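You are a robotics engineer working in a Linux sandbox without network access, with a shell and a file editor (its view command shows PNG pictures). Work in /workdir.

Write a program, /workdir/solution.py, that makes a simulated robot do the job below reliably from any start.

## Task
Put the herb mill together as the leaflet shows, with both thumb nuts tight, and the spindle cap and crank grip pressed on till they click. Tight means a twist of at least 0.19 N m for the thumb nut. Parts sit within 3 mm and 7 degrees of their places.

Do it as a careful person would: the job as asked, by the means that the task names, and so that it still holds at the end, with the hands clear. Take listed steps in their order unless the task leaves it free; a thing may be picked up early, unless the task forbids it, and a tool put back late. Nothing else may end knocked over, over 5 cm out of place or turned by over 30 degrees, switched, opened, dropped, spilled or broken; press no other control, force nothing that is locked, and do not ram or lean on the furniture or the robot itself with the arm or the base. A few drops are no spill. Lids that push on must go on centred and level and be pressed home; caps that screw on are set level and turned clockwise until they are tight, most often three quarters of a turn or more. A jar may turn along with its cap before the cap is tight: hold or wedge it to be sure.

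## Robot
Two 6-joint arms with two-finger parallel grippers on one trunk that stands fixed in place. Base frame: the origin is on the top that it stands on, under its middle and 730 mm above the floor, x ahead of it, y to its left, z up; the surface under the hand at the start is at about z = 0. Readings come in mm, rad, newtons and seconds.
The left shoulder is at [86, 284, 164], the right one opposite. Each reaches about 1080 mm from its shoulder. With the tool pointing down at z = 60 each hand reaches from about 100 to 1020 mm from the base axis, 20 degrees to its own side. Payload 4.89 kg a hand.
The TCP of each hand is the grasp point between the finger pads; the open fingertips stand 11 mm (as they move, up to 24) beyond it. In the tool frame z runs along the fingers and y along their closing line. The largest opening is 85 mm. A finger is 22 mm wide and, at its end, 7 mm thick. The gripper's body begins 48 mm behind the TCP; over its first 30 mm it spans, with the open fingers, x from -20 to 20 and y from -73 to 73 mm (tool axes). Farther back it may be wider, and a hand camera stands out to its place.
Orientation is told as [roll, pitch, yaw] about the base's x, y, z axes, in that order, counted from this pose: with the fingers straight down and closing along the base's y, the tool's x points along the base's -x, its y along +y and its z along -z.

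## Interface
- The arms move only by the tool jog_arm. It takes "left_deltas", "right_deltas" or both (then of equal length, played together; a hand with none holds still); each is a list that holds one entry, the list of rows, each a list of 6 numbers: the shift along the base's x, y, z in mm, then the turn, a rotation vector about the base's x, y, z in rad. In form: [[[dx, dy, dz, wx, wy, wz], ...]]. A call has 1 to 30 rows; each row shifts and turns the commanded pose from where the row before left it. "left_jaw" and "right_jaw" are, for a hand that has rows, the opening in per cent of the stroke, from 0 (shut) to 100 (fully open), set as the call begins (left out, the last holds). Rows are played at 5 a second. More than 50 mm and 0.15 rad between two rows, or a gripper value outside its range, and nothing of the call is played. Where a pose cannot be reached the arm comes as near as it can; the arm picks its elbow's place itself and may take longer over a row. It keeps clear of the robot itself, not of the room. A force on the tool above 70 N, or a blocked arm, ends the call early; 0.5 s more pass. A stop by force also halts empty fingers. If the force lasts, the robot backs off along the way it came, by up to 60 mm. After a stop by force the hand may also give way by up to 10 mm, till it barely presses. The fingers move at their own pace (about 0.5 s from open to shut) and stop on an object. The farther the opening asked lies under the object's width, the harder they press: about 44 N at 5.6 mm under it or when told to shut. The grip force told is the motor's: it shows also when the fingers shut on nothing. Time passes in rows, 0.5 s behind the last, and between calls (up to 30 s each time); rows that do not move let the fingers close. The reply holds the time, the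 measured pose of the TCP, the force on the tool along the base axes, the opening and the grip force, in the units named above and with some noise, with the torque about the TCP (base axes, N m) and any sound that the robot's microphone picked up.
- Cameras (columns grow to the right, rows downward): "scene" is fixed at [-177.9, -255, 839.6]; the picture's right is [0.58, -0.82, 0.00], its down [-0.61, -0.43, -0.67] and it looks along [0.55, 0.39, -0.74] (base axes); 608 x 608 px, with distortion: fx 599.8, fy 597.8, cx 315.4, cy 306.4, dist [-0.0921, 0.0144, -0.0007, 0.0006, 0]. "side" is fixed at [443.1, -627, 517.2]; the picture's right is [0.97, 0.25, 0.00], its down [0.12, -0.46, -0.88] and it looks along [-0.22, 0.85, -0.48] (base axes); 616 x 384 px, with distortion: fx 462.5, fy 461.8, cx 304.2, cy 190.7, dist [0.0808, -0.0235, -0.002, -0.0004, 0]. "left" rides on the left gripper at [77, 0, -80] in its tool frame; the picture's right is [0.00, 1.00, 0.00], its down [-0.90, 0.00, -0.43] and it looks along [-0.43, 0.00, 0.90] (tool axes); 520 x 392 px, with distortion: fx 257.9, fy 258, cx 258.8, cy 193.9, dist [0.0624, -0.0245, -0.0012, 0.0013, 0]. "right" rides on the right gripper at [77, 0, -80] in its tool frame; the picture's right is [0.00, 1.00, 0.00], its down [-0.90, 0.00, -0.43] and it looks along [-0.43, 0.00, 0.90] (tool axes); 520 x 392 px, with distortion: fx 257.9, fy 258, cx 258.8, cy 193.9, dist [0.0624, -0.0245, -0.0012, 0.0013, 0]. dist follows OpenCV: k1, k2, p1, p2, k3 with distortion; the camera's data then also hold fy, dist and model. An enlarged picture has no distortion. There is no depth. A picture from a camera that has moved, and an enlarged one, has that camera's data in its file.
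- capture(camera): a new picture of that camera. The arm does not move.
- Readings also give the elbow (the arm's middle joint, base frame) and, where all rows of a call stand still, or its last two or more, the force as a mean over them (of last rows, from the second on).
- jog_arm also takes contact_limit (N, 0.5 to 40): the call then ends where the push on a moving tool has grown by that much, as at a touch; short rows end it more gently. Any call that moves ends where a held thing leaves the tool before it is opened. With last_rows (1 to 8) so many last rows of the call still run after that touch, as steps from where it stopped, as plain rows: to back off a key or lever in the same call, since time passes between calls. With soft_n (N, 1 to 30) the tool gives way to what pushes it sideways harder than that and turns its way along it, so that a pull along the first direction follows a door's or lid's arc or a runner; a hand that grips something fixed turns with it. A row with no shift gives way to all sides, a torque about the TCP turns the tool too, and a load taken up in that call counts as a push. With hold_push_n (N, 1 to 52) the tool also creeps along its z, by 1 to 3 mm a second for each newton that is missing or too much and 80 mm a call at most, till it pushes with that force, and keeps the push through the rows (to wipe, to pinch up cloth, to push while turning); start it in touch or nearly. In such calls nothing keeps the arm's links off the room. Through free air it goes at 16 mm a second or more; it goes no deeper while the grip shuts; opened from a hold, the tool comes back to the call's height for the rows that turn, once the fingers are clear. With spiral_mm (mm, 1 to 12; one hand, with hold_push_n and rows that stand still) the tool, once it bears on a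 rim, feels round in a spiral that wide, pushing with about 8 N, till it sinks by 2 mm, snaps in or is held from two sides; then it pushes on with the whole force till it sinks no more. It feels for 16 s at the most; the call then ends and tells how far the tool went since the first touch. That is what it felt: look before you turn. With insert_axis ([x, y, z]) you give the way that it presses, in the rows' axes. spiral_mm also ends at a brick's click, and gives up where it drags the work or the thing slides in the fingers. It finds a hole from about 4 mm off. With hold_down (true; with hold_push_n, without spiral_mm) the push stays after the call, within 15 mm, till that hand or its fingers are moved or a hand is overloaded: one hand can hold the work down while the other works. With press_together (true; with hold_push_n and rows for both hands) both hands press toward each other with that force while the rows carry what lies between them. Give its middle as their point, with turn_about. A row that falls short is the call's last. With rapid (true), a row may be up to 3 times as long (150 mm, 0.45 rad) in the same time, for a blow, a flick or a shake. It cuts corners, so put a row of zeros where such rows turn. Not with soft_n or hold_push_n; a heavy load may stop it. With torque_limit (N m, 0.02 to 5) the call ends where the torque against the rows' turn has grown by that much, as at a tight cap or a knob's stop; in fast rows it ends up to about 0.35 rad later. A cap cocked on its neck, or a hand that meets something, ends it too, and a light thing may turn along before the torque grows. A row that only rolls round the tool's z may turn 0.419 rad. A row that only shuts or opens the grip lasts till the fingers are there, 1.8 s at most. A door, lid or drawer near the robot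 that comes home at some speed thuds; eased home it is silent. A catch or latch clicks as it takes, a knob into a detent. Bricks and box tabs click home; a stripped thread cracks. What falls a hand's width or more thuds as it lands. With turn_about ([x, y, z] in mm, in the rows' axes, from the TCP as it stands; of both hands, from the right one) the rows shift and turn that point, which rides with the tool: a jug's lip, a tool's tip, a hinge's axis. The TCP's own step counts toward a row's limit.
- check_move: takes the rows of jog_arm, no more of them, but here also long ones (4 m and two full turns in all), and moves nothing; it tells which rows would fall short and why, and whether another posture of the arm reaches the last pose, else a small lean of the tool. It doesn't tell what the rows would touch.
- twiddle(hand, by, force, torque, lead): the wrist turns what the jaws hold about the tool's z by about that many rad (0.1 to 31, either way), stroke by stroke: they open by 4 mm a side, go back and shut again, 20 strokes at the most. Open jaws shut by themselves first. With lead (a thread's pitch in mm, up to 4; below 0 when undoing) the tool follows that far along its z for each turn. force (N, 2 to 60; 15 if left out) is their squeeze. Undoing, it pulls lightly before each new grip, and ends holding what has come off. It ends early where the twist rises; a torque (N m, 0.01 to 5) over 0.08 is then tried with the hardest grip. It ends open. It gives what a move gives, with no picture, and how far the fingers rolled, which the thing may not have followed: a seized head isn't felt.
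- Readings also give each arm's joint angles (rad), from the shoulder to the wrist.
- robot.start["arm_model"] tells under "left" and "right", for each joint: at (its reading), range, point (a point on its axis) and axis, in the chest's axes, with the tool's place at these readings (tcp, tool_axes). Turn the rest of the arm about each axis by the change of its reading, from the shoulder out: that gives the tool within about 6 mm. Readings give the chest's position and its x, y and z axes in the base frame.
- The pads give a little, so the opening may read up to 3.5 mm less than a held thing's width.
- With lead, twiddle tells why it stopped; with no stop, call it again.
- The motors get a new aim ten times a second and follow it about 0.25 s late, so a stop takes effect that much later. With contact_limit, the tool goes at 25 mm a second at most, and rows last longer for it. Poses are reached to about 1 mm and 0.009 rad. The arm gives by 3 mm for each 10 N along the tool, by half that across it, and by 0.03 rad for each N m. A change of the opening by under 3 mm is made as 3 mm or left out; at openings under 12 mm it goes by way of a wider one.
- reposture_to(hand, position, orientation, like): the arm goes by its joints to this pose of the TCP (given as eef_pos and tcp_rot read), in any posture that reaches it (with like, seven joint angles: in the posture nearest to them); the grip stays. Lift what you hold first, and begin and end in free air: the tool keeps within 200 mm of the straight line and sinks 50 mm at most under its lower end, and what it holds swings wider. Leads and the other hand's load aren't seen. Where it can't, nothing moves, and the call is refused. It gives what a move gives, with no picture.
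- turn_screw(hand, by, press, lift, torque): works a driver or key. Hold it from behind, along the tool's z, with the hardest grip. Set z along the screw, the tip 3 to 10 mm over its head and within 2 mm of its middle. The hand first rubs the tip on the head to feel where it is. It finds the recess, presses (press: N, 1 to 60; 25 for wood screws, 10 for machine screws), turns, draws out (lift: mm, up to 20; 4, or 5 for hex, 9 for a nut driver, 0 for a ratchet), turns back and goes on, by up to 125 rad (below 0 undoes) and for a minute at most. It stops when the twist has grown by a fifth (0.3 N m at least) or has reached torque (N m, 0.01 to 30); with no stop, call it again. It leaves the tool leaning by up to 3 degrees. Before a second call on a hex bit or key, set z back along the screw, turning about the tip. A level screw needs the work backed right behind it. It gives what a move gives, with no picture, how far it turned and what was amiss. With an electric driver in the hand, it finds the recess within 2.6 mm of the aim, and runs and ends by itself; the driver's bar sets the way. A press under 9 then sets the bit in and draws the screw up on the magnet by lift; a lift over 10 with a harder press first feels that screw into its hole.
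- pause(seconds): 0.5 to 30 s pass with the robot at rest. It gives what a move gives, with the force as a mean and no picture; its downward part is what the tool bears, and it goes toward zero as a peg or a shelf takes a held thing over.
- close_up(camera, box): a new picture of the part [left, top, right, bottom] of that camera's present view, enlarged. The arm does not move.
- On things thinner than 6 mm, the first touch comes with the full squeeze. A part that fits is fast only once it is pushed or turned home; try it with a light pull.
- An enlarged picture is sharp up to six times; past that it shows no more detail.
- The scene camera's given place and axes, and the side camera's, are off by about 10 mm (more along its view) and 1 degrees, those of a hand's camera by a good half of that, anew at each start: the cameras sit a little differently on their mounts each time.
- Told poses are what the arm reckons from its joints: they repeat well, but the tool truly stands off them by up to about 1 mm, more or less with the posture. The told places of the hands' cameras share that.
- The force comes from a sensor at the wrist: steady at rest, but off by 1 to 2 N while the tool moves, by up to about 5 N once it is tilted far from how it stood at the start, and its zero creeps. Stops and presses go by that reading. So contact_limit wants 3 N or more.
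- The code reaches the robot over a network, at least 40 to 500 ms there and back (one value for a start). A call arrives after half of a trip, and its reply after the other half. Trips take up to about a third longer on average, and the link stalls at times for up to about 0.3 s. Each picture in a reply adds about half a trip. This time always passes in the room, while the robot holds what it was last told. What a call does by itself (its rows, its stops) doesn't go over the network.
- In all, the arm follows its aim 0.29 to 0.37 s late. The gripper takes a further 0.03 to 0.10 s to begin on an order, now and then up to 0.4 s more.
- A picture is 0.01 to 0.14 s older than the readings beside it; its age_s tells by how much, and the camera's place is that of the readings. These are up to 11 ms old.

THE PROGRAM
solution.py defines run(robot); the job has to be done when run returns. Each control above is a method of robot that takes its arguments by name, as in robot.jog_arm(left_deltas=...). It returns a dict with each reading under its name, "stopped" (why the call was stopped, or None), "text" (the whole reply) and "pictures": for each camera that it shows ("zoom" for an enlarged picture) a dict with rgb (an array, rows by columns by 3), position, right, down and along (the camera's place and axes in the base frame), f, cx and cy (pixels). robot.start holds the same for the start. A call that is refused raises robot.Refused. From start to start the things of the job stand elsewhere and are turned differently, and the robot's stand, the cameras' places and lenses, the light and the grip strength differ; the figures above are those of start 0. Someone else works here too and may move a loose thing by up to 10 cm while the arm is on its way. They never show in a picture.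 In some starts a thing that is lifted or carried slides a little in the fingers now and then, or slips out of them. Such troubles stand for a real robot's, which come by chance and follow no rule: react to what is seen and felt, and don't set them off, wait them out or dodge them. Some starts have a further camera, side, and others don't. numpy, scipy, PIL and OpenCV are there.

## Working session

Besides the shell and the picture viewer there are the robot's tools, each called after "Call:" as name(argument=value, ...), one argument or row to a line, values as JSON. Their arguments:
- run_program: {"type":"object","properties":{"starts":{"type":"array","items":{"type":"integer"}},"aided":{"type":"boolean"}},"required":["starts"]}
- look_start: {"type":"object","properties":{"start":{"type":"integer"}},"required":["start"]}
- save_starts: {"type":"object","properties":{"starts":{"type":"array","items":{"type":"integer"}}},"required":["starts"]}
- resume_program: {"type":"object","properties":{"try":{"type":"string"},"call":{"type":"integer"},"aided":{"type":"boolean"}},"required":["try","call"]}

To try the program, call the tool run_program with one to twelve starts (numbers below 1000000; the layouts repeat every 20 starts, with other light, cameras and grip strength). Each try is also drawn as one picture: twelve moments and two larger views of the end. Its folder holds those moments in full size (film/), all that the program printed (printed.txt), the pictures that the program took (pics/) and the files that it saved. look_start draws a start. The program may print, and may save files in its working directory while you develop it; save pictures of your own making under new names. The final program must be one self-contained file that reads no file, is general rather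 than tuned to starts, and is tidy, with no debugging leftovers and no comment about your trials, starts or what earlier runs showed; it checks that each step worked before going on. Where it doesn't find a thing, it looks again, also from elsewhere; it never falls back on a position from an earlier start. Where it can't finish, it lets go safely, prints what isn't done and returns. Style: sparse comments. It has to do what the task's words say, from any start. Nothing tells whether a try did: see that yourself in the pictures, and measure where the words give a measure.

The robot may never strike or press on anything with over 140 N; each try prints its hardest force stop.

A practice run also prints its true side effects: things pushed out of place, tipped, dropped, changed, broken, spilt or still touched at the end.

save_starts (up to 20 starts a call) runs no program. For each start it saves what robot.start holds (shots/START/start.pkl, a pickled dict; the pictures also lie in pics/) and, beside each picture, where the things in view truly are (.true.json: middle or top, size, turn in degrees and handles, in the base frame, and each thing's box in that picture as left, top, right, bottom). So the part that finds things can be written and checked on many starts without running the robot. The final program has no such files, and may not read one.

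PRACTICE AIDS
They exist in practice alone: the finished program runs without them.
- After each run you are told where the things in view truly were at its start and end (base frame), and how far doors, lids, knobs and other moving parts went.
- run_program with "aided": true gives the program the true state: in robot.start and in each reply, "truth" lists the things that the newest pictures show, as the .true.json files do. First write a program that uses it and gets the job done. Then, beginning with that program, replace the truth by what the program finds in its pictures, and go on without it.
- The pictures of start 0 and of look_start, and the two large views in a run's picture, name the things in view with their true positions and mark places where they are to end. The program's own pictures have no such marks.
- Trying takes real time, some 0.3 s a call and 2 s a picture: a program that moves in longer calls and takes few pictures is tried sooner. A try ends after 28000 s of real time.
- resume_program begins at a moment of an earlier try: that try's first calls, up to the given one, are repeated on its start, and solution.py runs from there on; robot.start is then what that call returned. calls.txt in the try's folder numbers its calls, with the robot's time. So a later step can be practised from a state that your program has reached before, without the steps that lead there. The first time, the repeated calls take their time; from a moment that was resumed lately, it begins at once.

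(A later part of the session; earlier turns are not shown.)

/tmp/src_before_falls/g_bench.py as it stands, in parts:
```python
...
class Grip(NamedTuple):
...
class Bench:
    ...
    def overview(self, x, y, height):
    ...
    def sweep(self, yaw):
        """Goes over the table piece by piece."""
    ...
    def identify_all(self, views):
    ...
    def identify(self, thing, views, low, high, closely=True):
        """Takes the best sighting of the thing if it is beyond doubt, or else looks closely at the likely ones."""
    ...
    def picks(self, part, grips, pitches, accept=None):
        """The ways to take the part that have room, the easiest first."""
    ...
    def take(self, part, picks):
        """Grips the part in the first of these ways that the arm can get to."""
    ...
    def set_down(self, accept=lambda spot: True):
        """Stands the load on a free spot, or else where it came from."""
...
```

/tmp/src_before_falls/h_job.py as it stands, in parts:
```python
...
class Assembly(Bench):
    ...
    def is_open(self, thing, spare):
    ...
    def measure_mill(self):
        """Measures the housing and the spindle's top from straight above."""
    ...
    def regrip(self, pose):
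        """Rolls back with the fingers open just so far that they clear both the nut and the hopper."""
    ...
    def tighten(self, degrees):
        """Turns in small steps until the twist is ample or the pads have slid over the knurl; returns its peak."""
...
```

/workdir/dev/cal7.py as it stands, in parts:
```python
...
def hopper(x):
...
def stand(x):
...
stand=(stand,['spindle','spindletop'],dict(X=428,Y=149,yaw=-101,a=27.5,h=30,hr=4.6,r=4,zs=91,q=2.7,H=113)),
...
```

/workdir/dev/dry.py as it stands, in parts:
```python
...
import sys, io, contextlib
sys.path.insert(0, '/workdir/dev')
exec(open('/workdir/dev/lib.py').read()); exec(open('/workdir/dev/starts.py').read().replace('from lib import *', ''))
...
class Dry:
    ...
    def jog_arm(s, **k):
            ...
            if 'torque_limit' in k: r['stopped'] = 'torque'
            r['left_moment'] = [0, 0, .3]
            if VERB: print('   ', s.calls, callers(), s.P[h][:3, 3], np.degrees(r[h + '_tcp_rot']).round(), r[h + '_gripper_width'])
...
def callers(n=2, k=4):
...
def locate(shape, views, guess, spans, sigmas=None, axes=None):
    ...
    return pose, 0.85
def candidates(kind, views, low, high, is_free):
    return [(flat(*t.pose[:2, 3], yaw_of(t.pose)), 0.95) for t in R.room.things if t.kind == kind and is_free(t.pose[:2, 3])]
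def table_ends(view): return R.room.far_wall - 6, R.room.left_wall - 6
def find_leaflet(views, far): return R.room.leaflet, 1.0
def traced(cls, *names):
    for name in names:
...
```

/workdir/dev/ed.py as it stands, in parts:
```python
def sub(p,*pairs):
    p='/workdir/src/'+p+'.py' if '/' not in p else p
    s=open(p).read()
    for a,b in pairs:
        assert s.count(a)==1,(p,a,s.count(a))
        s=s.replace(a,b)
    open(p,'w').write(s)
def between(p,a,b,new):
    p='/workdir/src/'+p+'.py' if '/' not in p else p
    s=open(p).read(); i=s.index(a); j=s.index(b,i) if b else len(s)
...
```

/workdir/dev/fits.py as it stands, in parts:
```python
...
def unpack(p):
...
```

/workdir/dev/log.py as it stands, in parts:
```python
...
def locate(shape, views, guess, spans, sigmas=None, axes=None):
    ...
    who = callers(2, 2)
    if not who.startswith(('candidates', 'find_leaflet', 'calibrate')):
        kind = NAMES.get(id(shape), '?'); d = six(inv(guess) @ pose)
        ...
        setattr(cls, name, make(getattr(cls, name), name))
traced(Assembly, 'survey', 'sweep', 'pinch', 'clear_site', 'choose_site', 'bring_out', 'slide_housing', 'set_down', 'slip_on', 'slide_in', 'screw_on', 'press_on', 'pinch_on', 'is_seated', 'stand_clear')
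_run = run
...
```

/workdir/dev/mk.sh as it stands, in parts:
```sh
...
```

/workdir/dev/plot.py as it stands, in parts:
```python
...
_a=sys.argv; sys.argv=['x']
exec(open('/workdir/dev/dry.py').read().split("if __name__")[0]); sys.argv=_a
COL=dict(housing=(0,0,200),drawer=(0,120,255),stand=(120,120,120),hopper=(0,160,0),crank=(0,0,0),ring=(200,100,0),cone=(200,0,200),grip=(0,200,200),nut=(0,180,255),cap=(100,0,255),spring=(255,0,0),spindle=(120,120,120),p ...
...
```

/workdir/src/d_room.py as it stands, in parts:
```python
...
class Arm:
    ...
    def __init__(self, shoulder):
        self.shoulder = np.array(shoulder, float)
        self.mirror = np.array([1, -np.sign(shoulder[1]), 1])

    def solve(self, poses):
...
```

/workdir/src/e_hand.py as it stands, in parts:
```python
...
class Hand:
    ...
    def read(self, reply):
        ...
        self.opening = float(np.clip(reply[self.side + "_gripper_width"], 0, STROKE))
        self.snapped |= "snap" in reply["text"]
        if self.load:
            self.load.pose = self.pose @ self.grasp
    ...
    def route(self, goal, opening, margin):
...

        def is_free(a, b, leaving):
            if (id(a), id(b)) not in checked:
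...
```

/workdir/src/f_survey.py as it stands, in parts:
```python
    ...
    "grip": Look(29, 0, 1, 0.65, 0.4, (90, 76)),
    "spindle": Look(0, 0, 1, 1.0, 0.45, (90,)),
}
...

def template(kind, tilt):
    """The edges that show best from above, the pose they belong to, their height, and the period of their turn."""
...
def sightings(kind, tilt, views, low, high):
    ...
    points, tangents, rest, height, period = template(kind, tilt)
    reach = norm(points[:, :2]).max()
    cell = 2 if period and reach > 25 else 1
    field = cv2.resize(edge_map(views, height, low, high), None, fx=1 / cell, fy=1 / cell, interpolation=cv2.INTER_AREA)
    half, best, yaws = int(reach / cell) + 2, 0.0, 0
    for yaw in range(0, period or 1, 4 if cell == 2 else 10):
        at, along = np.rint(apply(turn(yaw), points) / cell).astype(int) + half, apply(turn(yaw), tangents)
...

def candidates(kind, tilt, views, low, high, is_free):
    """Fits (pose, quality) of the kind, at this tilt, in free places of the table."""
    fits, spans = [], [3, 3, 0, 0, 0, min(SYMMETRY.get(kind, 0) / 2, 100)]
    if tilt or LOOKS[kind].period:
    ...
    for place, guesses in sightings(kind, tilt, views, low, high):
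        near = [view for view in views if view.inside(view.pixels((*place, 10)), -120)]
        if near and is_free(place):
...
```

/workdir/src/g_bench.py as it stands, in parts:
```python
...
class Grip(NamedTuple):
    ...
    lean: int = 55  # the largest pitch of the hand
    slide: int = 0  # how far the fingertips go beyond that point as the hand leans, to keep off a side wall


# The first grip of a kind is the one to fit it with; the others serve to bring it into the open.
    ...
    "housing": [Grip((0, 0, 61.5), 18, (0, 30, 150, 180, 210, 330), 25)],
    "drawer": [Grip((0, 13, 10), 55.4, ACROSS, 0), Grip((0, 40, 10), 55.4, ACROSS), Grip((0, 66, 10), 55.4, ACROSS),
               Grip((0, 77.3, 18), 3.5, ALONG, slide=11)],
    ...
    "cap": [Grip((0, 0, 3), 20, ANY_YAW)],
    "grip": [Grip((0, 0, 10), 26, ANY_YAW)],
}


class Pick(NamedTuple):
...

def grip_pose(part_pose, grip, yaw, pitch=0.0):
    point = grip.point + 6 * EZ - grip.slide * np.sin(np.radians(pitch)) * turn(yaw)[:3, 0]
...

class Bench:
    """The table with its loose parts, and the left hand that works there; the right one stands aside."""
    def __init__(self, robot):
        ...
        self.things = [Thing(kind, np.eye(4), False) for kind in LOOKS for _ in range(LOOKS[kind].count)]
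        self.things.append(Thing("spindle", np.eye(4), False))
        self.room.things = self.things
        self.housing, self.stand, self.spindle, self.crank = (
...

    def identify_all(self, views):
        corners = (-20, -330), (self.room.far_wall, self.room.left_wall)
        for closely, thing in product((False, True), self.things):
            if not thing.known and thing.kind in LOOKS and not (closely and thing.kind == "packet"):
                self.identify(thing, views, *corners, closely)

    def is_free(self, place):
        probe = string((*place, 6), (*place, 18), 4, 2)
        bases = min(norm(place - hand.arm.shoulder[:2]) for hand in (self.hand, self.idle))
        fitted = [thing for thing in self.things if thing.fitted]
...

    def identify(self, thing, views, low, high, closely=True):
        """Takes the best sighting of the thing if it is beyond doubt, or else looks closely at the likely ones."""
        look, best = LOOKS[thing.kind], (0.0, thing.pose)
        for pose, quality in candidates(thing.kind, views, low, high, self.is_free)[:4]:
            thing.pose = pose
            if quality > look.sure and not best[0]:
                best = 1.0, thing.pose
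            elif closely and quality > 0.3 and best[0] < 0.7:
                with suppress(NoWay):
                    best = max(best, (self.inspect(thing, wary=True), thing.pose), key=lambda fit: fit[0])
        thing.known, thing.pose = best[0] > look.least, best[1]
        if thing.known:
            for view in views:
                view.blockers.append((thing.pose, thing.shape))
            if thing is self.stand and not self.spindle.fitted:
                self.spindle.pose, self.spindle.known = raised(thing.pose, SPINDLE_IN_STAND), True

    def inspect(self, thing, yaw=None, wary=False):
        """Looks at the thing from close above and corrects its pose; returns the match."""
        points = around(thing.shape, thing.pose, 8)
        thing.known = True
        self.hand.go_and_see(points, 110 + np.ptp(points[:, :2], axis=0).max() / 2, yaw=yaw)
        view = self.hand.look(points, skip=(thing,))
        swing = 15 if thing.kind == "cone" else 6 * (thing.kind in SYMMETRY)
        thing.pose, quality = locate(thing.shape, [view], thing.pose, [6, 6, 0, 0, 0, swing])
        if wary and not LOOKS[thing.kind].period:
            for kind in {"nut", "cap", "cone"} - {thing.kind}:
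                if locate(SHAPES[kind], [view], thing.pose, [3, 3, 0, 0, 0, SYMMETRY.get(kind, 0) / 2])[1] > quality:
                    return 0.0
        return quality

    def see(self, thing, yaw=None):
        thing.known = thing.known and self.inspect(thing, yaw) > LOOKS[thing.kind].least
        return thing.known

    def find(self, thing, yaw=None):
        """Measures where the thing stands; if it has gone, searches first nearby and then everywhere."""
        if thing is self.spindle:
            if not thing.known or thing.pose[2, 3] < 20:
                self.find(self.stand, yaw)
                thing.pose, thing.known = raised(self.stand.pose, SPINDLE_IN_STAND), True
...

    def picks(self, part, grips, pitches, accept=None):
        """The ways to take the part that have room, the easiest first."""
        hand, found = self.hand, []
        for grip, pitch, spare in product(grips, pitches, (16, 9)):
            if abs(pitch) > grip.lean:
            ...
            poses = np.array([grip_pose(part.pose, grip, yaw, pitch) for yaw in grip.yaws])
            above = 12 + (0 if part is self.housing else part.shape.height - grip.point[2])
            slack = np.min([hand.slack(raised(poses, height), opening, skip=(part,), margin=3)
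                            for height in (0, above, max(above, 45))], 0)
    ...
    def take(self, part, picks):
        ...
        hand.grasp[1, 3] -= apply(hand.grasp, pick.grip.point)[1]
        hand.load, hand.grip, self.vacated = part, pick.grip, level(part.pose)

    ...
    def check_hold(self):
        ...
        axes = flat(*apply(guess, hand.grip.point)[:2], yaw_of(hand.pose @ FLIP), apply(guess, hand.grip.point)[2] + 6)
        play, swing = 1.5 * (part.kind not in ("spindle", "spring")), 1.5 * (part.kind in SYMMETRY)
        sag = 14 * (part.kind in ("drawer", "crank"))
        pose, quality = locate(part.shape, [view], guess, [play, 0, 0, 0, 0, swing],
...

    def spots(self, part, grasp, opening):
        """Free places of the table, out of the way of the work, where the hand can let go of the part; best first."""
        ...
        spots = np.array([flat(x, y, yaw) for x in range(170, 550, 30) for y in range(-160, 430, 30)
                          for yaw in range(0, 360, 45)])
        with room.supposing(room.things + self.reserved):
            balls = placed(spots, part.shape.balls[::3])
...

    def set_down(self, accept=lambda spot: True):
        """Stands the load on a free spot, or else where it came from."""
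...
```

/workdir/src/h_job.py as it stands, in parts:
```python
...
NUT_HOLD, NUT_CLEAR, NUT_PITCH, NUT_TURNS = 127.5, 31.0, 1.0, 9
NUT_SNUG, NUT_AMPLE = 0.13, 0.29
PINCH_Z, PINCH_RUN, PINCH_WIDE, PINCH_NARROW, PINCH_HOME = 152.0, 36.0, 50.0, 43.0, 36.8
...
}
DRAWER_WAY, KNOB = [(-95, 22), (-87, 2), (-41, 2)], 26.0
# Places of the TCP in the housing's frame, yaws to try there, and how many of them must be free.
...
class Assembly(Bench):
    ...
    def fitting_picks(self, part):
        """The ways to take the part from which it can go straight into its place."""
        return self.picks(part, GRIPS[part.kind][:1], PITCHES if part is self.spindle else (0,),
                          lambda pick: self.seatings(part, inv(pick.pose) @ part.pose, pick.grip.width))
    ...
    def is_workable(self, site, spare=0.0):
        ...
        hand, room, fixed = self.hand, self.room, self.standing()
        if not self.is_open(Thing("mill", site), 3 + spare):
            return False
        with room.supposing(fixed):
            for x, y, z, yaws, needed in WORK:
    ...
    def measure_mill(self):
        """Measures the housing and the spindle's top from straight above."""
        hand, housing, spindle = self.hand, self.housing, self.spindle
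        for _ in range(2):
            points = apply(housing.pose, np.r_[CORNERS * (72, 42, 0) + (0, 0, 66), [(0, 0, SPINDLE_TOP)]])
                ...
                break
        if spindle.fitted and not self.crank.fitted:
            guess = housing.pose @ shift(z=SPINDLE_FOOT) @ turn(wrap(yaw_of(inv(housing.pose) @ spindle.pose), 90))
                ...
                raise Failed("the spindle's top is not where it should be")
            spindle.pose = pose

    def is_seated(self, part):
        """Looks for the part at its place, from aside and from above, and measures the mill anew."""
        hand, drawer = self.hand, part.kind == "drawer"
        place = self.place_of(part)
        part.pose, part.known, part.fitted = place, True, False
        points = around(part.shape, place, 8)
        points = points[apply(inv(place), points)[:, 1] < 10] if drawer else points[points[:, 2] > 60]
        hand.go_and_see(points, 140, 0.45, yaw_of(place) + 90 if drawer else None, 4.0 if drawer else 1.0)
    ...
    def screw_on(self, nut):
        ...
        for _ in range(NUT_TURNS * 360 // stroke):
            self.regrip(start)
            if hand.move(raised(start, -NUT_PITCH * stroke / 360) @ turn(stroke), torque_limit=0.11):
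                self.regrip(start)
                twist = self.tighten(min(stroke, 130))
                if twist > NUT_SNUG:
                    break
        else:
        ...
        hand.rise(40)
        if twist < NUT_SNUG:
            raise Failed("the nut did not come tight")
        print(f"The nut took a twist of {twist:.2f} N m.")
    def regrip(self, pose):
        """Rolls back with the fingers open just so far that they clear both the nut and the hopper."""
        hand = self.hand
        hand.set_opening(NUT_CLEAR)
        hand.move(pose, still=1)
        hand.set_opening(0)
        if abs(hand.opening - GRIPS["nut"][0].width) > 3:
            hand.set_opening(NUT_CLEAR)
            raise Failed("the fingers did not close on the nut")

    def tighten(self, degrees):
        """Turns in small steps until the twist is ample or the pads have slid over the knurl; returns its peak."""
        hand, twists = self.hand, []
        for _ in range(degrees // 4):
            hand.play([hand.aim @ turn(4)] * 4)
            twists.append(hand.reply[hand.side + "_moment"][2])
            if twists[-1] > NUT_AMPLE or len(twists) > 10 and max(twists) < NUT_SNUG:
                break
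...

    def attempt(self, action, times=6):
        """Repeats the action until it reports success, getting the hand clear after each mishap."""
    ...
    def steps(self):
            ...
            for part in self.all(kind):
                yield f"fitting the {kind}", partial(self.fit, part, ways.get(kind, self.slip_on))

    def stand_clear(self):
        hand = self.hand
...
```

```bash
cd /workdir; cat > /tmp/e2.py <<'EOF'
import sys; sys.path.insert(0,'/workdir/dev')
from ed import *
sub('g_bench',
('''    slide: int = 0  # how far the fingertips go beyond that point as the hand leans, to keep off a side wall
''', '''    slide: int = 0  # how far the fingertips go beyond that point as the hand leans, to keep off a side wall
    sink: int = 0   # how far they go below it
'''),
('''Grip((0, 13, 10), 55.4, ACROSS, 0)''', '''Grip((0, 20, 10), 55.4, ACROSS, 0)'''),
('''    "grip": [Grip((0, 0, 10), 26, ANY_YAW)],
}
''', '''    "grip": [Grip((0, 0, 10), 26, ANY_YAW)],
}
BELLIES = {"spindle": 70, "spring": 6, "cone": 5, "ring": 15, "nut": 15, "cap": 7, "grip": 20}
'''),
('''        self.things.append(Thing("spindle", np.eye(4), False))
''', ''))
between('g_bench', 'def grip_pose(', 'class Bench', '''def grips_of(part):
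    """The part's grips; one that has fallen over is taken across its widest place."""
    if part.upright:
        return GRIPS[part.kind]
    belly, yaws = (0, 0, BELLIES[part.kind]), ALONG if tilt_of(part.pose) < 150 else ANY_YAW
    return [Grip(belly, GRIPS[part.kind][0].width, yaws, sink=min(6, apply(part.pose, belly)[2] - 1))]


def grip_pose(part_pose, grip, yaw, pitch=0.0):
    tips, yaw = apply(part_pose, grip.point) - grip.sink * EZ, yaw_of(part_pose) + yaw
    point = tips + 6 * EZ - grip.slide * np.sin(np.radians(pitch)) * turn(yaw)[:3, 0]
    pose = tool_pose(point, yaw, pitch) @ shift(z=6 - fingertip(grip.width))
    dip = tips[2] - 0.5 - lowest(placed(pose, hand_balls(grip.width)))
    return raised(pose, max(dip - (tips[2] > 8) * 5, 0) if pitch else 0)


''')
between('g_bench', '    def identify_all(', '    def is_free', '''    def identify_all(self, views):
        corners = (-20, self.room.left_wall - 870), (self.room.far_wall, self.room.left_wall)
        for closely, thing in product((False, True), self.things):
            if not thing.known and not (closely and thing.kind == "packet"):
                self.identify(thing, views, *corners, closely)

''')
between('g_bench', '    def identify(', '    def picks(', '''    def identify(self, thing, views, low, high, closely=True):
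        """Takes the best sighting of the thing if it is beyond doubt, or else looks closely at the likely ones."""
        look, best, tried = LOOKS[thing.kind], (0.0, thing.pose), []
        tilts = (0,) * (thing is not self.spindle) + look.falls[:thing.strayed]
        fits = [fit for tilt in tilts for fit in candidates(thing.kind, tilt, views, low, high, self.is_free)]
        for thing.pose, quality in sorted(fits, key=lambda fit: -fit[1]):
            if len(tried) == 4 or any(norm(thing.middle - place) < 12 for place in tried):
                continue
            tried.append(thing.middle)
            if quality > look.sure and not best[0]:
                best = 1.0, thing.pose
            elif closely and quality > 0.3 and best[0] < 0.7:
                with suppress(NoWay):
                    best = max(best, (self.inspect(thing, wary=True), thing.pose), key=lambda fit: fit[0])
        thing.known, thing.pose = best[0] > look.least, best[1]
        if thing.known:
            for view in views:
                view.blockers.append((thing.pose, thing.shape))
            if thing is self.stand and not (self.spindle.fitted or self.spindle.strayed):
                self.spindle.pose, self.spindle.known = raised(thing.pose, SPINDLE_IN_STAND), True

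    def inspect(self, thing, yaw=None, wary=False):
        """Looks at the thing from close above and corrects its pose; returns the match."""
        doubtful = thing.strayed and LOOKS[thing.kind].falls and not (thing.upright and thing.pose[2, 3] > 2)
        points = around(thing.shape, thing.pose, 14 if doubtful else 8)
        thing.known = True
        self.hand.go_and_see(points, 110 + np.ptp(points[:, :2], axis=0).max() / 2, yaw=yaw)
        view = self.hand.look(points, skip=(thing,))
        swing = {"cone": 15, "spindle": 45}.get(thing.kind, 6 * (thing.kind in SYMMETRY))
        fits = fallen_fits(thing, view) if doubtful else [locate(thing.shape, [view], thing.pose, [6, 6, 0, 0, 0, swing])]
        thing.pose, quality = max(fits, key=lambda fit: fit[1])
        if wary and not LOOKS[thing.kind].period:
            for kind in {"nut", "cap", "cone"} - {thing.kind}:
                spans = [3, 3, 0, 0, 0, SYMMETRY.get(kind, 0) / 2]
                if locate(SHAPES[kind], [view], flat(*thing.middle[:2]), spans)[1] > quality:
                    return 0.0
        return quality

    def see(self, thing, yaw=None):
        thing.known = thing.known and self.inspect(thing, yaw) > LOOKS[thing.kind].least
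        return thing.known

    def search(self, thing, yaw=None):
        """Measures where the thing is; if it has gone, looks first nearby and then everywhere."""
        last = thing.middle[:2].round()
        if thing is self.spindle and (thing.upright or not thing.known):
            if not thing.known or thing.pose[2, 3] < 20:
                self.find(self.stand, yaw)
                thing.pose, thing.known = raised(self.stand.pose, SPINDLE_IN_STAND), True
            if not thing.strayed:
                return
        if self.see(thing, yaw):
            return
        thing.strayed = True
        with suppress(NoWay):
            self.identify(thing, self.overview(*last, 300), last - 190, last + 190)
        for heading in (90, -90):
            if self.see(thing, yaw):
                return
            self.sweep(heading)
        if not self.see(thing, yaw):
            raise Lost(f"the {thing.kind} is nowhere to be seen")

    def find(self, thing, yaw=None):
        """Measures where the thing stands, after standing it up again if it has fallen over."""
        for _ in range(4):
            self.search(thing, yaw)
            if thing.upright or thing is self.spindle:
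                thing.strayed = not thing.upright
                return
            self.stand_up(thing)
        raise Failed(f"the {thing.kind} does not stay upright")

    def stand_up(self, part):
        """Takes the part with the hand leaning one way and sets it down with the hand leaning the other way.

        Where there is no room for that, it is only brought into the open."""
        fallen, tilt = part.pose, tilt_of(part.pose)

        def rest(tool, swing):
            return part.shape.grounded(turn(swing, unit(np.cross(EZ, tool[:3, 2]))) @ fallen)

        def leads_out(pick, swing):
            after = rest(pick.pose, swing)
            return (tilt_of(after) < tilt - swing + 5
                    and next(self.spots(part, inv(pick.pose) @ fallen, pick.grip.width, after), None) is not None)

        for swing, pitches in ((min(tilt, 90), (55, -35, 45, -45)), (0, PITCHES)):
            with suppress(NoWay):
                self.take(part, self.picks(part, grips_of(part), pitches, partial(leads_out, swing=swing)))
                break
        else:
            raise NoWay(f"there is no way to grip the fallen {part.kind}")
        after = rest(self.hand.pose, swing)
        self.hand.rise(25)
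        self.set_down(rest=after)

''')
sub('g_bench',
('''            above = 12 + (0 if part is self.housing else part.shape.height - grip.point[2])
''', '''            above = 12 + (0 if part is self.housing else top - apply(part.pose, grip.point)[2] + grip.sink)
'''),
('''        hand, found = self.hand, []
''', '''        hand, found, top = self.hand, [], apply(part.pose, part.shape.points)[:, 2].max()
'''),
('''grip, self.vacated = part, pick.grip, level(part.pose)''', '''grip, self.vacated = part, pick.grip, part.pose'''),
('''        play, swing = 1.5 * (part.kind not in ("spindle", "spring")), 1.5 * (part.kind in SYMMETRY)
''', '''        play = 1.5 * (part.kind not in ("spindle", "spring"))
        swing = 1.5 * (part.kind in SYMMETRY and part.kind != "drawer")
'''),
('''    def spots(self, part, grasp, opening):''', '''    def spots(self, part, grasp, opening, rest=np.eye(4)):'''),
('''                          for yaw in range(0, 360, 45)])
''', '''                          for yaw in range(0, 360, 45)]) @ rest
'''))
between('g_bench', '    def set_down(', None, '''    def set_down(self, accept=lambda spot: True, rest=None):
        """Puts the load on a free spot, or else where it came from."""
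        hand, part = self.hand, self.hand.load
        if rest is None:
            rest = np.eye(4) if tilt_of(self.vacated) < 20 else part.shape.grounded(self.vacated)
        spots = [] if part is self.spindle else list(self.spots(part, hand.grasp, hand.opening, rest))
        spots = [*islice(filter(accept, spots), 10), *spots[:56:2], self.vacated]
        spot = spots[hand.travel([raised(spot, 32) @ inv(hand.grasp) for spot in spots])]
        hand.move(raised(spot, -3) @ inv(hand.grasp), 3.0, contact_limit=4)
        hand.let_go()
        part.pose = shift(*(part.pose - spot)[:2, 3]) @ spot
        hand.rise(30)


''')
sub('h_job',
('''NUT_SNUG, NUT_AMPLE = 0.13, 0.29''', '''NUT_SNUG, NUT_TIGHT, NUT_AMPLE = 0.14, 0.22, 0.31'''),
('''[(-95, 22), (-87, 2), (-41, 2)]''', '''[(-95, 22), (-87, 2), (-48, 2)]'''),
('''GRIPS[part.kind][:1], PITCHES if part is self.spindle''', '''grips_of(part)[:1], PITCHES if part is self.spindle'''),
('''                if twist > NUT_SNUG:
                    break''', '''                if twist > NUT_TIGHT:
                    break'''),
('''        if twist < NUT_SNUG:
            raise''', '''        if twist < NUT_TIGHT:
            raise'''),
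('''        for _ in range(degrees // 4):
            hand.play([hand.aim @ turn(4)] * 4)
            twists.append(hand.reply[hand.side + "_moment"][2])
            if twists[-1] > NUT_AMPLE or len(twists) > 10 and max(twists) < NUT_SNUG:''',
'''        for _ in range(degrees // 3):
            hand.play([hand.aim @ turn(3)])
            twists.append(hand.twist - zero)
            if twists[-1] > NUT_AMPLE or len(twists) > 14 and max(twists) < NUT_SNUG:'''),
('''    def tighten(self, degrees):''', '''    def tighten(self, degrees, zero):'''),
('''                self.regrip(start)
                twist = self.tighten(min(stroke, 130))''', '''                twist = self.tighten(min(stroke, 130), zero=self.regrip(start))'''),
('''        """Rolls back with the fingers open just so far that they clear both the nut and the hopper."""
        hand = self.hand
        hand.set_opening(NUT_CLEAR)
        hand.move(pose, still=1)
''', '''        """Rolls back with the fingers clear of both nut and hopper, and shuts them; returns the idle twist."""
        hand = self.hand
        hand.set_opening(NUT_CLEAR)
        hand.move(pose, still=2)
        idle = hand.twist
'''),
('''            raise Failed("the fingers did not close on the nut")
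''', '''            raise Failed("the fingers did not close on the nut")
        return idle
'''),
('''        if not self.is_open(Thing("mill", site), 3 + spare):
            return False
''', '''        places = apply(site, [work[:3] for work in WORK[:-2]])
        if norm(places[:, :2] - hand.arm.base).min() < 245 + spare or not self.is_open(Thing("mill", site), 3 + spare):
            return False
'''),
('''            spindle.pose = pose

''', '''            spindle.pose = pose
        if crank.fitted:
            view = hand.look(around(crank.shape, crank.pose, 15), skip=(crank,))
            pose, quality = locate(crank.shape, [view], crank.pose, [1, 1, 0, 0, 0, 25], [0.5, 0.5, 0, 0, 0, 25])
            if quality > 0.4:
                for part in (crank, *self.all("grip")):
                    part.pose = pose @ inv(before) @ part.pose if part.fitted else part.pose

'''),
('''        """Measures the housing and the spindle's top from straight above."""
        hand, housing, spindle = self.hand, self.housing, self.spindle
''', '''        """Measures the housing, and the spindle's top or the crank on it, from straight above."""
        hand, housing, spindle, crank = self.hand, self.housing, self.spindle, self.crank
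'''),
('''        if spindle.fitted and not self.crank.fitted:''', '''        if spindle.fitted and not crank.fitted:'''),
('''            view = hand.look(around(crank.shape, crank.pose, 15), skip=(crank,))
            pose, quality = locate(crank.shape, [view], crank.pose, [1''', '''            before, view = crank.pose, hand.look(around(crank.shape, crank.pose, 15), skip=(crank,))
            pose, quality = locate(crank.shape, [view], before, [1'''),
('''    def attempt(self''', '''    def point_crank(self):
        """Turns the crank by its grip until it points as on the leaflet; tells whether it did so already."""
        hand, grip = self.hand, self.all("grip")[0]
        self.measure_mill()
        axis, off = flat(*self.crank.pose[:2, 3]), yaw_of(inv(self.housing.pose) @ self.crank.pose)
        if abs(off) > 3:
            self.take(grip, self.picks(grip, GRIPS["grip"], (0,)))
            hand.play([axis @ turn(-off * share) @ inv(axis) @ hand.aim for share in np.linspace(0.1, 1, 10)])
            self.crank.pose = axis @ turn(-off) @ inv(axis) @ self.crank.pose
            hand.let_go()
            hand.rise(30)
        return abs(off) <= 3

    def attempt(self'''),
('''ways.get(kind, self.slip_on))
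''', '''ways.get(kind, self.slip_on))
        yield "pointing the crank", lambda: self.attempt(self.point_crank)
'''))
sub('d_room', ('''        self.mirror = np.array([1, -np.sign(shoulder[1]), 1])
''', '''        self.base, self.mirror = self.shoulder[:2], np.array([1, -np.sign(shoulder[1]), 1])
'''))
sub('g_bench', ('norm(place - hand.arm.shoulder[:2])', 'norm(place - hand.arm.base)'))
sub('e_hand', ('''        self.snapped |= "snap" in reply["text"]
''', '''        self.twist = reply[self.side + "_moment"][2]
        self.snapped |= "snap" in reply["text"]
'''))
sub('/workdir/dev/dry.py', ('def candidates(kind, views,', 'def candidates(kind, tilt, views,'), ("r['left_moment'] = [0, 0, .3]", "r['left_moment'] = [0, 0, .35 * (callers(2, 1) == 'tighten')]"))
sub('/workdir/dev/log.py', ('''def candidates(kind, views, low, high, is_free):
    fits = _candidates(kind, views, low, high, is_free)
    log(f'   candidates {kind}',''', '''def candidates(kind, tilt, views, low, high, is_free):
    fits = sorted(_candidates(kind, tilt, views, low, high, is_free), key=lambda f: -f[1])
    log(f'   candidates {kind} {tilt} fit{len(SHOTS)}','''),
("if not who.startswith(('candidates', 'find_leaflet', 'calibrate')):", "if not who.startswith(('candidates', 'find_leaflet', 'calibrate', 'fallen_fits')):"),
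('''def traced(cls''', '''_fallen_fits = fallen_fits
def fallen_fits(thing, view):
    fits = _fallen_fits(thing, view); best = sorted(fits, key=lambda f: -f[1])
    log(f'   fit{len(SHOTS)} fallen {thing.kind}', ' '.join(f'{q:.2f}@{p[0, 3]:.0f},{p[1, 3]:.0f},t{tilt_of(p):.0f},y{yaw_of(p):.0f}' for p, q in best[:4]))
    SHOTS.append(dict(tag=f'fallen {thing.kind} q{best[0][1]:.2f}', kind=thing.kind, pose=best[0][0], guess=thing.pose, views=[pack(view)]))
    return fits
def traced(cls'''),
("'is_seated', 'stand_clear')", "'is_seated', 'stand_clear', 'stand_up', 'point_crank')"))
EOF
python3 /tmp/e2.py; dev/mk.sh dev/log.py; cat > /tmp/t1.py <<'EOF'
import sys; sys.path.insert(0,'/workdir/dev')
from fits import *
ims=[];lab=[]
for run,kind,cands,insp in (('032_start58','cap',(217,),(218,226,213)),('032_start43','nut',(37,),(38,49,31))):
    S=fits('/workdir/runs/'+run)
    for i,s in enumerate(S):
        if s['tag']=='candidates '+kind and i>=cands[0] and i<cands[0]+25:
            views=[unpack(p) for p in s['views']]; t=time.time()
            c=candidates(kind,90,views,s['low'],s['high'],lambda p:True)
            print(i,len(views),[(round(q,2),p[:2,3].round(),round(yaw_of(p))) for p,q in sorted(c,key=lambda f:-f[1])][:3],round(time.time()-t,1))
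    for i in insp:
        s=S[i];v=unpack(s['views'][0]);t=time.time()
        f=sorted(fallen_fits(Thing(kind,s['pose']),v),key=lambda f:-f[1])
        print(' ',i,[(round(q,2),p[:2,3].round(1),round(tilt_of(p)),round(yaw_of(p))) for p,q in f[:4]],round(time.time()-t,1))
        ims.append(overlay(v,[(SHAPES[kind],f[0][0])]));lab.append('%.2f'%f[0][1])
mont(ims,3,'/workdir/v/m.png',lab,.7)
EOF
python3 /tmp/t1.py
```

```text
217 4 [(0.2, array([519., 363.]), -4), (0.19, array([521., 380.]), -1), (0.19, array([519., 337.]), -1)] 0.7
224 48 [(0.91, array([ 455., -167.]), 0), (0.57, array([716., 398.]), 90), (0.55, array([692., 265.]), 84)] 3.4
225 48 [(0.91, array([ 455., -167.]), 0), (0.57, array([716., 398.]), 90), (0.55, array([692., 265.]), 84)] 3.3
231 48 [(0.66, array([686., 270.]), 87), (0.32, array([ 675., -319.]), 6), (0.32, array([609., 317.]), 1)] 3.1
232 48 [(0.66, array([686., 270.]), 87), (0.32, array([ 675., -319.]), 6), (0.32, array([609., 317.]), 1)] 3.1
236 4 [(0.17, array([516., 303.]), 0), (0.17, array([516., 321.]), 5), (0.17, array([518., 336.]), 0)] 0.7
  218 [(0.67, array([350.6, 151.4]), 90, 47), (0.66, array([350.6, 151.4]), 90, 47), (0.54, array([358.7, 160.2]), 90, -133), (0.53, array([358.9, 160.1]), 90, -134)] 1.5
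  226 [(0.68, array([350.4, 151.2]), 90, 47), (0.67, array([350.4, 151.2]), 90, 47), (0.53, array([358.6, 159.9]), 90, -133), (0.52, array([358.6, 159.9]), 90, -133)] 1.4
  213 [(0.83, array([438.5, 188.3]), 0, 0), (0.61, array([438.8, 188.3]), 180, 0), (0.31, array([449.6, 194.9]), 90, 171), (0.24, array([434.9, 197.4]), 90, -9)] 1.5
37 4 [(0.39, array([139.,  36.]), -25), (0.29, array([202.,  19.]), -90), (0.27, array([ 54., -15.]), 177)] 1.1
44 48 [(0.72, array([ 274., -274.]), -2), (0.72, array([ 373., -269.]), 0), (0.62, array([ 373., -270.]), -179)] 2.3
45 48 [(0.72, array([ 274., -274.]), -2), (0.72, array([ 373., -269.]), 0), (0.62, array([ 373., -270.]), -179)] 2.3
55 48 [(0.75, array([ 282., -268.]), -179), (0.72, array([ 273., -270.]), 178), (0.71, array([ 274., -272.]), -3)] 3.2
56 48 [(0.75, array([ 282., -268.]), -179), (0.72, array([ 273., -270.]), 178), (0.71, array([ 274., -272.]), -3)] 3.2
  38 [(0.69, array([144.1,  19.7]), 90, 76), (0.68, array([144.1,  19.7]), 90, 76), (0.47, array([151.2,  48.7]), 90, -104), (0.47, array([151.2,  48.7]), 90, -104)] 1.7
  49 [(0.68, array([144.3,  19.8]), 90, 76), (0.68, array([144.3,  19.8]), 90, 76), (0.56, array([151.4,  48.9]), 90, -104), (0.55, array([151.4,  48.8]), 90, -104)] 1.7
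  31 [(0.71, array([78.6, 81.6]), 0, 0), (0.29, array([78.9, 81.1]), 180, 0), (0.24, array([82.3, 94.1]), 90, -106), (0.24, array([83.2, 78.8]), 90, 86)] 1.5
```

View /workdir/v/m.png

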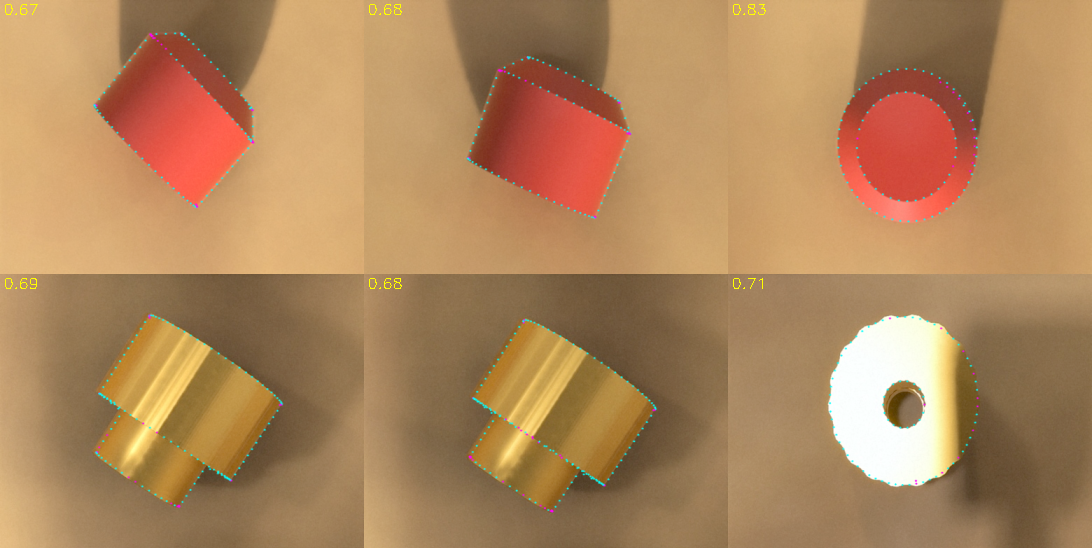

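```bash
cd /workdir; cat > /tmp/t1.py <<'EOF'
import sys; sys.path.insert(0,'/workdir/dev')
from fits import *
for run,kind,c0 in (('032_start58','cap',217),('032_start43','nut',37)):
    S=fits('/workdir/runs/'+run)
    for i,s in enumerate(S):
        if s['tag']=='candidates '+kind and i>=c0 and i<c0+32 and S[i-1]['tag']!=s['tag']:
            views=[unpack(p) for p in s['views']]; t=time.time()
            room=Room(); room.things=[]
            for P,k in s['views'][-1]['blockers']:
                if isinstance(k,str): room.things.append(Thing(k,P))
            def free(place): 
                return place[0]<500 and norm(place)>80 and room.thing_gaps(string((*place,6),(*place,18),4,2))>0
            for tilt in (0,90):
                c=candidates(kind,tilt,views,s['low'],s['high'],free)
                print(kind,tilt,i,len(views),' '.join('%.2f@%d,%d'%(q,*Thing(kind,p).middle[:2]) for p,q in c),round(time.time()-t,1))
EOF
python3 /tmp/t1.py
```

```text
cap 0 217 4 0.58@353,155 0.30@276,319 0.40@362,190 0.28@358,170 0.5
cap 90 217 4 0.38@450,372 0.26@281,290 0.51@363,188 0.30@288,226 1.4
cap 0 224 48 0.43@354,156 0.29@392,-304 0.20@403,-278 0.25@155,-294 1.6
cap 90 224 48 0.38@75,287 0.16@210,-165 0.12@210,-182 0.17@414,-163 5.1
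cap 0 231 48 0.53@355,157 0.28@399,-302 0.17@409,-279 0.36@150,437 1.8
cap 90 231 48 0.46@148,442 0.17@406,-169 0.22@420,-298 0.16@280,502 5.2
cap 0 236 4 0.61@356,153 0.00@203,339 0.32@361,187 0.21@279,20 0.4
cap 90 236 4 0.32@279,287 0.17@471,179 0.20@471,157 0.17@469,167 1.3
cap 0 243 48 0.44@353,156 0.22@53,276 0.20@405,-278 0.29@393,-304 1.9
cap 90 243 48 0.41@75,288 0.14@210,-171 0.22@367,-278 0.19@415,-299 5.4
nut 0 37 4 0.50@147,31 0.20@153,-102 0.24@246,-113 0.13@160,-2 0.17@122,-92 0.8
nut 90 37 4 0.39@148,31 0.13@326,-50 0.47@138,34 0.27@250,-113 0.23@150,-102 2.1
nut 0 44 48 0.35@145,31 0.18@147,-119 0.13@96,-313 0.29@448,-7 0.15@121,-153 2.7
nut 90 44 48 0.44@312,-270 0.30@313,-257 0.34@145,31 0.29@215,-283 0.28@446,-55 6.4
nut 0 55 48 0.43@151,30 0.17@44,99 0.21@422,-216 0.32@145,31 0.21@90,-140 2.7
nut 90 55 48 0.21@260,-302 0.20@136,-247 0.40@146,31 0.23@228,-304 0.34@152,30 6.2
nut 0 64 4 0.48@153,29 0.25@154,-97 0.25@269,-9 0.21@237,-69 0.18@326,148 0.5
nut 90 64 4 0.64@146,30 0.17@252,-114 0.13@252,-131 0.14@151,-102 0.19@151,63 1.6
```

```bash
cd /workdir; cat > /tmp/e3.py <<'EOF'
import sys; sys.path.insert(0,'/workdir/dev')
from ed import *
between('f_survey', 'def template(', '    reach = norm(points', '''def template(kind):
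    """The edges that show best from above, about their middle, and the thing's pose that goes with them."""
    height, period, shape = *LOOKS[kind][:2], SHAPES[kind]
    if kind == "spindle":
        sides = Shape().line((-54, -4, 4), (54, -4, 4)).line((-54, 4, 4), (54, 4, 4))
        return sides.points, sides.tangents, shape.grounded(turn(90, EY))
    if not period:
        shape = turned([], [(radius, z) for radius, z, x in shape.rims if not x], 1.2)
    rim = np.abs(shape.points[:, 2] - height) < 0.25
    points = shape.points[rim]
    rest = shift(*-np.round((points.min(0) + points.max(0))[:2] / 2))
    return apply(rest, points), shape.tangents[rim], rest


def sightings(kind, views, low, high):
    """Places and poses at which this kind of thing seems to show, the likeliest first."""
    height, period, points, tangents, rest = *LOOKS[kind][:2], *template(kind)
''')
sub('f_survey',
('''    reach = norm(points[:, :2]).max()
    cell = 2 if period and reach > 25 else 1
''', '''    cell = 2 if period else 1
'''),
('int(reach / cell) + 2', 'int(norm(points[:, :2]).max() / cell) + 2'),
('4 if cell == 2 else 10)', '4)'),
('Look(0, 0, 1, 1.0, 0.45, (90,))', 'Look(4, 180, 1, 1.0, 0.45, (90,))'))
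between('f_survey', 'def candidates(', '        near = [view', '''def candidates(kind, views, low, high, is_free):
    """Fits (pose, quality) of the kind in free places of the table, the best first."""
    fits, spans = [], [6, 6, 0, 0, 0, 4] if LOOKS[kind].period else [3, 3, 0, 0, 0, min(SYMMETRY.get(kind, 0) / 2, 100)]
    for place, guesses in sightings(kind, views, low, high):
''')
sub('f_survey', ('''            break
    return fits
''', '''            break
    return sorted(fits, key=lambda fit: -fit[1])
'''))
between('g_bench', '        look, best, tried', '            if quality > look.sure', '''        look, best = LOOKS[thing.kind], (0.0, thing.pose)
        for pose, quality in candidates(thing.kind, views, low, high, self.is_free)[:4]:
            thing.pose = pose
''')
sub('g_bench', ('elif closely and quality > 0.3 and best[0] < 0.7:', 'elif closely and quality > (0.2 if thing.strayed else 0.3) and best[0] < 0.65:'))
sub('/workdir/dev/dry.py', ('def candidates(kind, tilt, views,', 'def candidates(kind, views,'))
sub('/workdir/dev/log.py', ('''def candidates(kind, tilt, views, low, high, is_free):
    fits = sorted(_candidates(kind, tilt, views, low, high, is_free), key=lambda f: -f[1])
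    log(f'   candidates {kind} {tilt} fit''', '''def candidates(kind, views, low, high, is_free):
    fits = _candidates(kind, views, low, high, is_free)
    log(f'   candidates {kind} fit'''))
EOF
python3 /tmp/e3.py; dev/mk.sh dev/log.py; cat dev/all.sh dev/rnd.sh; time dev/all.sh
```

```text
#!/bin/bash
cd /workdir; L=${@:-$(seq 0 19)}; export OMP_NUM_THREADS=1 OPENBLAS_NUM_THREADS=1
echo $L | tr ' ' '\n' | xargs -P2 -I{} sh -c 'timeout 150 python3 dev/dry.py {} > /tmp/dry{}.txt 2>&1'
for n in $L; do uniq /tmp/dry$n.txt | grep -v "is together" | sed 's/Not done.*//; s/few(37):approach:housing//' | tr '\n' ' ' | cut -c1-420; echo; done
#!/bin/bash
# dry runs; prints only the troubled ones
cd /workdir; L=$(seq $1 $2); export OMP_NUM_THREADS=1 OPENBLAS_NUM_THREADS=1
echo $L | tr ' ' '\n' | xargs -P2 -I{} sh -c 'timeout 300 python3 dev/dry.py {} > /tmp/dry{}.txt 2>&1'
ok=0; for n in $L; do if grep -q "is together" /tmp/dry$n.txt && ! grep -q "Trying\|Traceback\|parked" /tmp/dry$n.txt; then ok=$((ok+1)); else uniq /tmp/dry$n.txt | grep -v "nut took" | sed 's/Not done.*//; s/few(37):approach:housing//; s/pitch:[a-z]*:[0-9]* //g' | tr '\n' ' ' | cut -c1-380; echo; fi; done; echo "clean $ok; nopinch $(for n in $L; do cat /tmp/dry$n.txt; done | grep -c NOPINCH)"
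--- 0 The nut took a twist of 0.35 N m.    clock 561 calls 260 cpu 26 site[-18.  51.   0.] out:ring>260,230 out:nut>350,-70 pitch:cone:25 out:cone>170,170 PINCH lean90 head-50 

--- 1 The nut took a twist of 0.35 N m.    clock 570 calls 258 cpu 21 pitch:ring:35 out:ring>260,200 pitch:drawer:15 out:drawer>290,320 pitch:cone:8 out:cone>470,350 pitch:grip:15 out:grip>440,-40 PINCH lean90 head60 

--- 2 The nut took a twist of 0.35 N m.    clock 569 calls 268 cpu 24 site[  5. -43.   0.] out:drawer>320,410 out:cone>290,-100 pitch:cap:25 out:cap>170,-10 pitch:spring:25 out:spring>440,350 pitch:housing:8 PINCH lean90 head-90 

--- 3 The nut took a twist of 0.35 N m.    clock 564 calls 258 cpu 25 site[ 84. 140.   0.] pitch:drawer:35 out:drawer>500,-160 pitch:nut:25 out:nut>200,-70 pitch:cone:55 out:cone>170,-160 pitch:housing:15 PINCH lean90 head30 

--- 4 The nut took a twist of 0.35 N m.    clock 694 calls 304 cpu 41 site[-60.  36.   0.] slow:choose_site::11 out:crank>170,50 pitch:drawer:35 out:drawer>200,140 out:nut>230,-40 pitch:cone:25 out:cone>170,-100 out:cap>500,-70 pitch:spring:15 out:spring>290,-10 pitch:grip:8 out:grip>170,-10 PINCH lean84 head-40 

--- 5 The nut took a twist of 0.35 N m.    clock 498 calls 234 cpu 17 pitch:drawer:35 out:drawer>320,-70 pitch:nut:8 out:nut>230,170 PINCH lean90 head0 

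--- 6 The nut took a twist of 0.35 N m.    clock 506 calls 235 cpu 17 pitch:ring:15 out:ring>170,170 out:cone>170,80 PINCH lean90 head0 

--- 7 The nut took a twist of 0.35 N m.    clock 533 calls 252 cpu 22 pitch:ring:25 out:ring>320,260 pitch:drawer:25 out:drawer>170,80 pitch:cone:45 out:cone>470,20 pitch:spring:15 out:spring>320,350 PINCH lean90 head0 

--- 8 The nut took a twist of 0.35 N m.    clock 530 calls 252 cpu 20 pitch:ring:15 out:ring>440,290 pitch:drawer:15 out:drawer>260,230 out:nut>260,110 out:cone>230,20 PINCH lean90 head-30 

--- 9 The nut took a twist of 0.35 N m.    clock 514 calls 243 cpu 18 pitch:ring:25 out:ring>470,350 pitch:drawer:25 out:drawer>230,-40 pitch:spring:15 out:spring>170,80 PINCH lean90 head80 

--- 10 The nut took a twist of 0.35 N m.    clock 515 calls 247 cpu 20 pitch:drawer:25 out:drawer>470,350 pitch:nut:15 out:nut>290,260 pitch:cone:25 out:cone>200,80 NOPINCH 

--- 11 The nut took a twist of 0.35 N m.    clock 602 calls 274 cpu 26 pitch:ring:15 out:ring>380,350 out:crank>200,50 pitch:drawer:15 out:drawer>260,260 out:cap>320,-70 pitch:spring:25 out:spring>170,-100 pitch:grip:25 out:grip>230,-160 PINCH lean90 head-70 

--- 12 The nut took a twist of 0.35 N m.    clock 507 calls 243 cpu 20 pitch:ring:25 out:ring>320,260 pitch:drawer:35 out:drawer>320,410 pitch:spring:25 out:spring>410,350 PINCH lean90 head0 

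--- 13 The nut took a twist of 0.35 N m.    clock 587 calls 269 cpu 29 site[-144.   90.    0.] pitch:ring:35 out:ring>320,200 pitch:drawer:45 out:drawer>440,170 pitch:cone:35 out:cone>290,290 out:spring>290,-130 pitch:housing:25 PINCH lean90 head-110 

--- 14 The nut took a twist of 0.35 N m.    clock 565 calls 256 cpu 20 out:hopper>380,-100 pitch:drawer:35 out:drawer>350,230 pitch:cone:25 out:cone>200,50 pitch:spring:8 out:spring>260,-10 PINCH lean90 head-110 

--- 15 The nut took a twist of 0.35 N m.    clock 497 calls 234 cpu 15 pitch:ring:8 out:ring>260,200 out:spring>350,170 PINCH lean90 head90 

--- 16 The nut took a twist of 0.35 N m.    clock 509 calls 236 cpu 16 pitch:ring:8 out:ring>290,320 pitch:crank:8 out:crank>290,-70 PINCH lean90 head0 

--- 17 The nut took a twist of 0.35 N m.    clock 555 calls 254 cpu 20 pitch:drawer:8 out:drawer>380,410 pitch:nut:8 out:nut>290,20 pitch:cone:35 out:cone>380,20 pitch:spring:8 out:spring>320,320 PINCH lean90 head0 


--- 19 The nut took a twist of 0.35 N m.    clock 539 calls 249 cpu 17 site[ 24. -12.   0.] out:ring>410,290 out:spring>350,50 PINCH lean90 head-10 

real	5m46.579s
user	9m25.430s
sys	0m5.022s
```

```bash
cd /workdir; cat dev/why.py | head -40; cat dev/plot.py | head -30; python3 - <<'EOF'
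exec(open('/workdir/dev/dry.py').read().split("if __name__")[0])
R=Dry(18)
print(R.room.left_wall,R.room.far_wall,six(R.room.leaflet))
for t in R.room.things: print(t.kind,t.pose[:2,3].round(),round(yaw_of(t.pose)))
EOF
```

```text
import sys
_a=sys.argv; sys.argv=['x']
exec(open('/workdir/dev/dry.py').read().split("if __name__")[0]); sys.argv=_a
def why(h, poses, opening, load=None, skip=(), margin=0):
    poses=np.array(poses); links, limits, _ = h.arm.solve(poses); hand = placed(poses, hand_balls(opening))
    G={'lim':limits,'self':gaps_between(hand,links[:,:30])-5,'table':100*(lowest(hand)+1),'links':h.room.thing_gaps(links[:,4:],skip)-4}
    if load: hand=np.concatenate([hand, placed(poses @ load[1], load[0].shape.balls)], 1); skip=(*skip,load[0])
    mv = np.concatenate([links[:, 4:], hand], 1); c,r=mv[...,:3],mv[...,3]
    G.update({'wall':(h.room.left_wall-c[...,1]-r).min(-1)-6,'fixed':h.room.fixed_gaps(mv)-6,'things':h.room.thing_gaps(hand,skip)-margin,'base':gaps_between(hand,links[:,:4])-12,'other':gaps_between(mv,h.other.balls())-15})
    M=np.array(list(G.values())); return ' '.join(f"{list(G)[m.argmin()]}{m.min():.0f}" for m in M.T)
_travel=Hand.travel
def travel(h,poses,opening=None):
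    try: return _travel(h,poses,opening)
    except Failed:
        w=h.opening if opening is None else opening
        print('TRAVEL',callers(2,5),len(poses),'from',h.aim[:3,3],round(h.yaw),why(h,[raised(h.aim,d) for d in (0,20,50,100)],w,h.carried,margin=12))
        if len(poses): print('  to',poses[0][:3,3],why(h,poses[:10],w,h.carried),'|',why(h,[raised(poses[0],d) for d in (0,10,25,55)],w,h.carried,margin=12))
        raise SystemExit
Hand.travel=travel
for n in sys.argv[1:]:
    R=Dry(int(n)); print('---',n)
    try: run(R)
    except SystemExit: pass
import sys
_a=sys.argv; sys.argv=['x']
exec(open('/workdir/dev/dry.py').read().split("if __name__")[0]); sys.argv=_a
COL=dict(housing=(0,0,200),drawer=(0,120,255),stand=(120,120,120),hopper=(0,160,0),crank=(0,0,0),ring=(200,100,0),cone=(200,0,200),grip=(0,200,200),nut=(0,180,255),cap=(100,0,255),spring=(255,0,0),spindle=(120,120,120),packet=(200,200,200))
def draw(im,room,S,dots=False):
    P=lambda x,y:(int((700-y)*S),int((760-x)*S))
    for t in room.things:
        if dots: cv2.circle(im,P(*t.pose[:2,3]),4,COL[t.kind],-1)
        else:
            for b in placed(t.pose,t.shape.balls): cv2.circle(im,P(*b[:2]),max(1,int(b[3]*S)),COL[t.kind],-1)
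    cv2.line(im,P(0,room.left_wall),P(760,room.left_wall),(0,0,0),1)
    a,b=apply(room.leaflet,[(0,-210,0),(0,210,0)]); cv2.line(im,P(*a[:2]),P(*b[:2]),(0,0,0),1)
    cv2.circle(im,P(60,420),int(66*S),(0,0,0),1); cv2.circle(im,P(0,0),int(52*S),(0,0,0),1)
if __name__=='__main__':
    ims=[]
    for a in sys.argv[1:]:
        S=.45; im=np.full((int(800*S),int(1030*S),3),255,np.uint8)
        for n in (range(20) if a=='all' else [int(a)]): draw(im,Dry(n).room,S,a=='all')
        cv2.putText(im,a,(5,20),0,.6,(0,0,0)); ims.append(im)
    while len(ims)%3: ims.append(ims[0]*0)
    cv2.imwrite('/workdir/v/m.png',np.vstack([np.hstack(ims[i:i+3]) for i in range(0,len(ims),3)]))
650.0 742.5145451125646 [537.51 202.67   0.     0.     0.    -1.  ]
housing [187. 249.] 20
drawer [253. 432.] -89
spindle [416. 350.] -74
spring [452. 523.] -65
cone [310. 562.] 158
ring [369. 226.] 108
hopper [156.  21.] -31
crank [336.  92.] -140
nut [413.  14.] -95
nut [179. 117.] -177
cap [439. 189.] 113
grip [408.  62.] -34
stand [416. 350.] -74
packet [ 460. -172.] 0
packet [ 360. -172.] 0
```

```bash
cd /workdir; (timeout 400 python3 dev/dry.py -v 18 | grep -v "^    " | head -60)
```

```text
(no output)
```

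```bash
cd /workdir; cat > /tmp/t2.py <<'EOF'
import sys; sys.argv=['x']
exec(open('/workdir/dev/dry.py').read().split("if __name__")[0])
import faulthandler; faulthandler.dump_traceback_later(40, exit=True)
VERB=True
R=Dry(18)
_p=print
def print(*a,**k):
    if a and a[0]=='   ': return
    _p(*a,flush=True)
run(R)
EOF
python3 /tmp/t2.py 2>&1 | tail -30
```

```text
== choose_site 
== bring_out crank
== take crank
== set_down 
Timeout (0:00:40)!
Thread 0x00007fc0ee2bc780 (most recent call first):
  <invalid frame>
```

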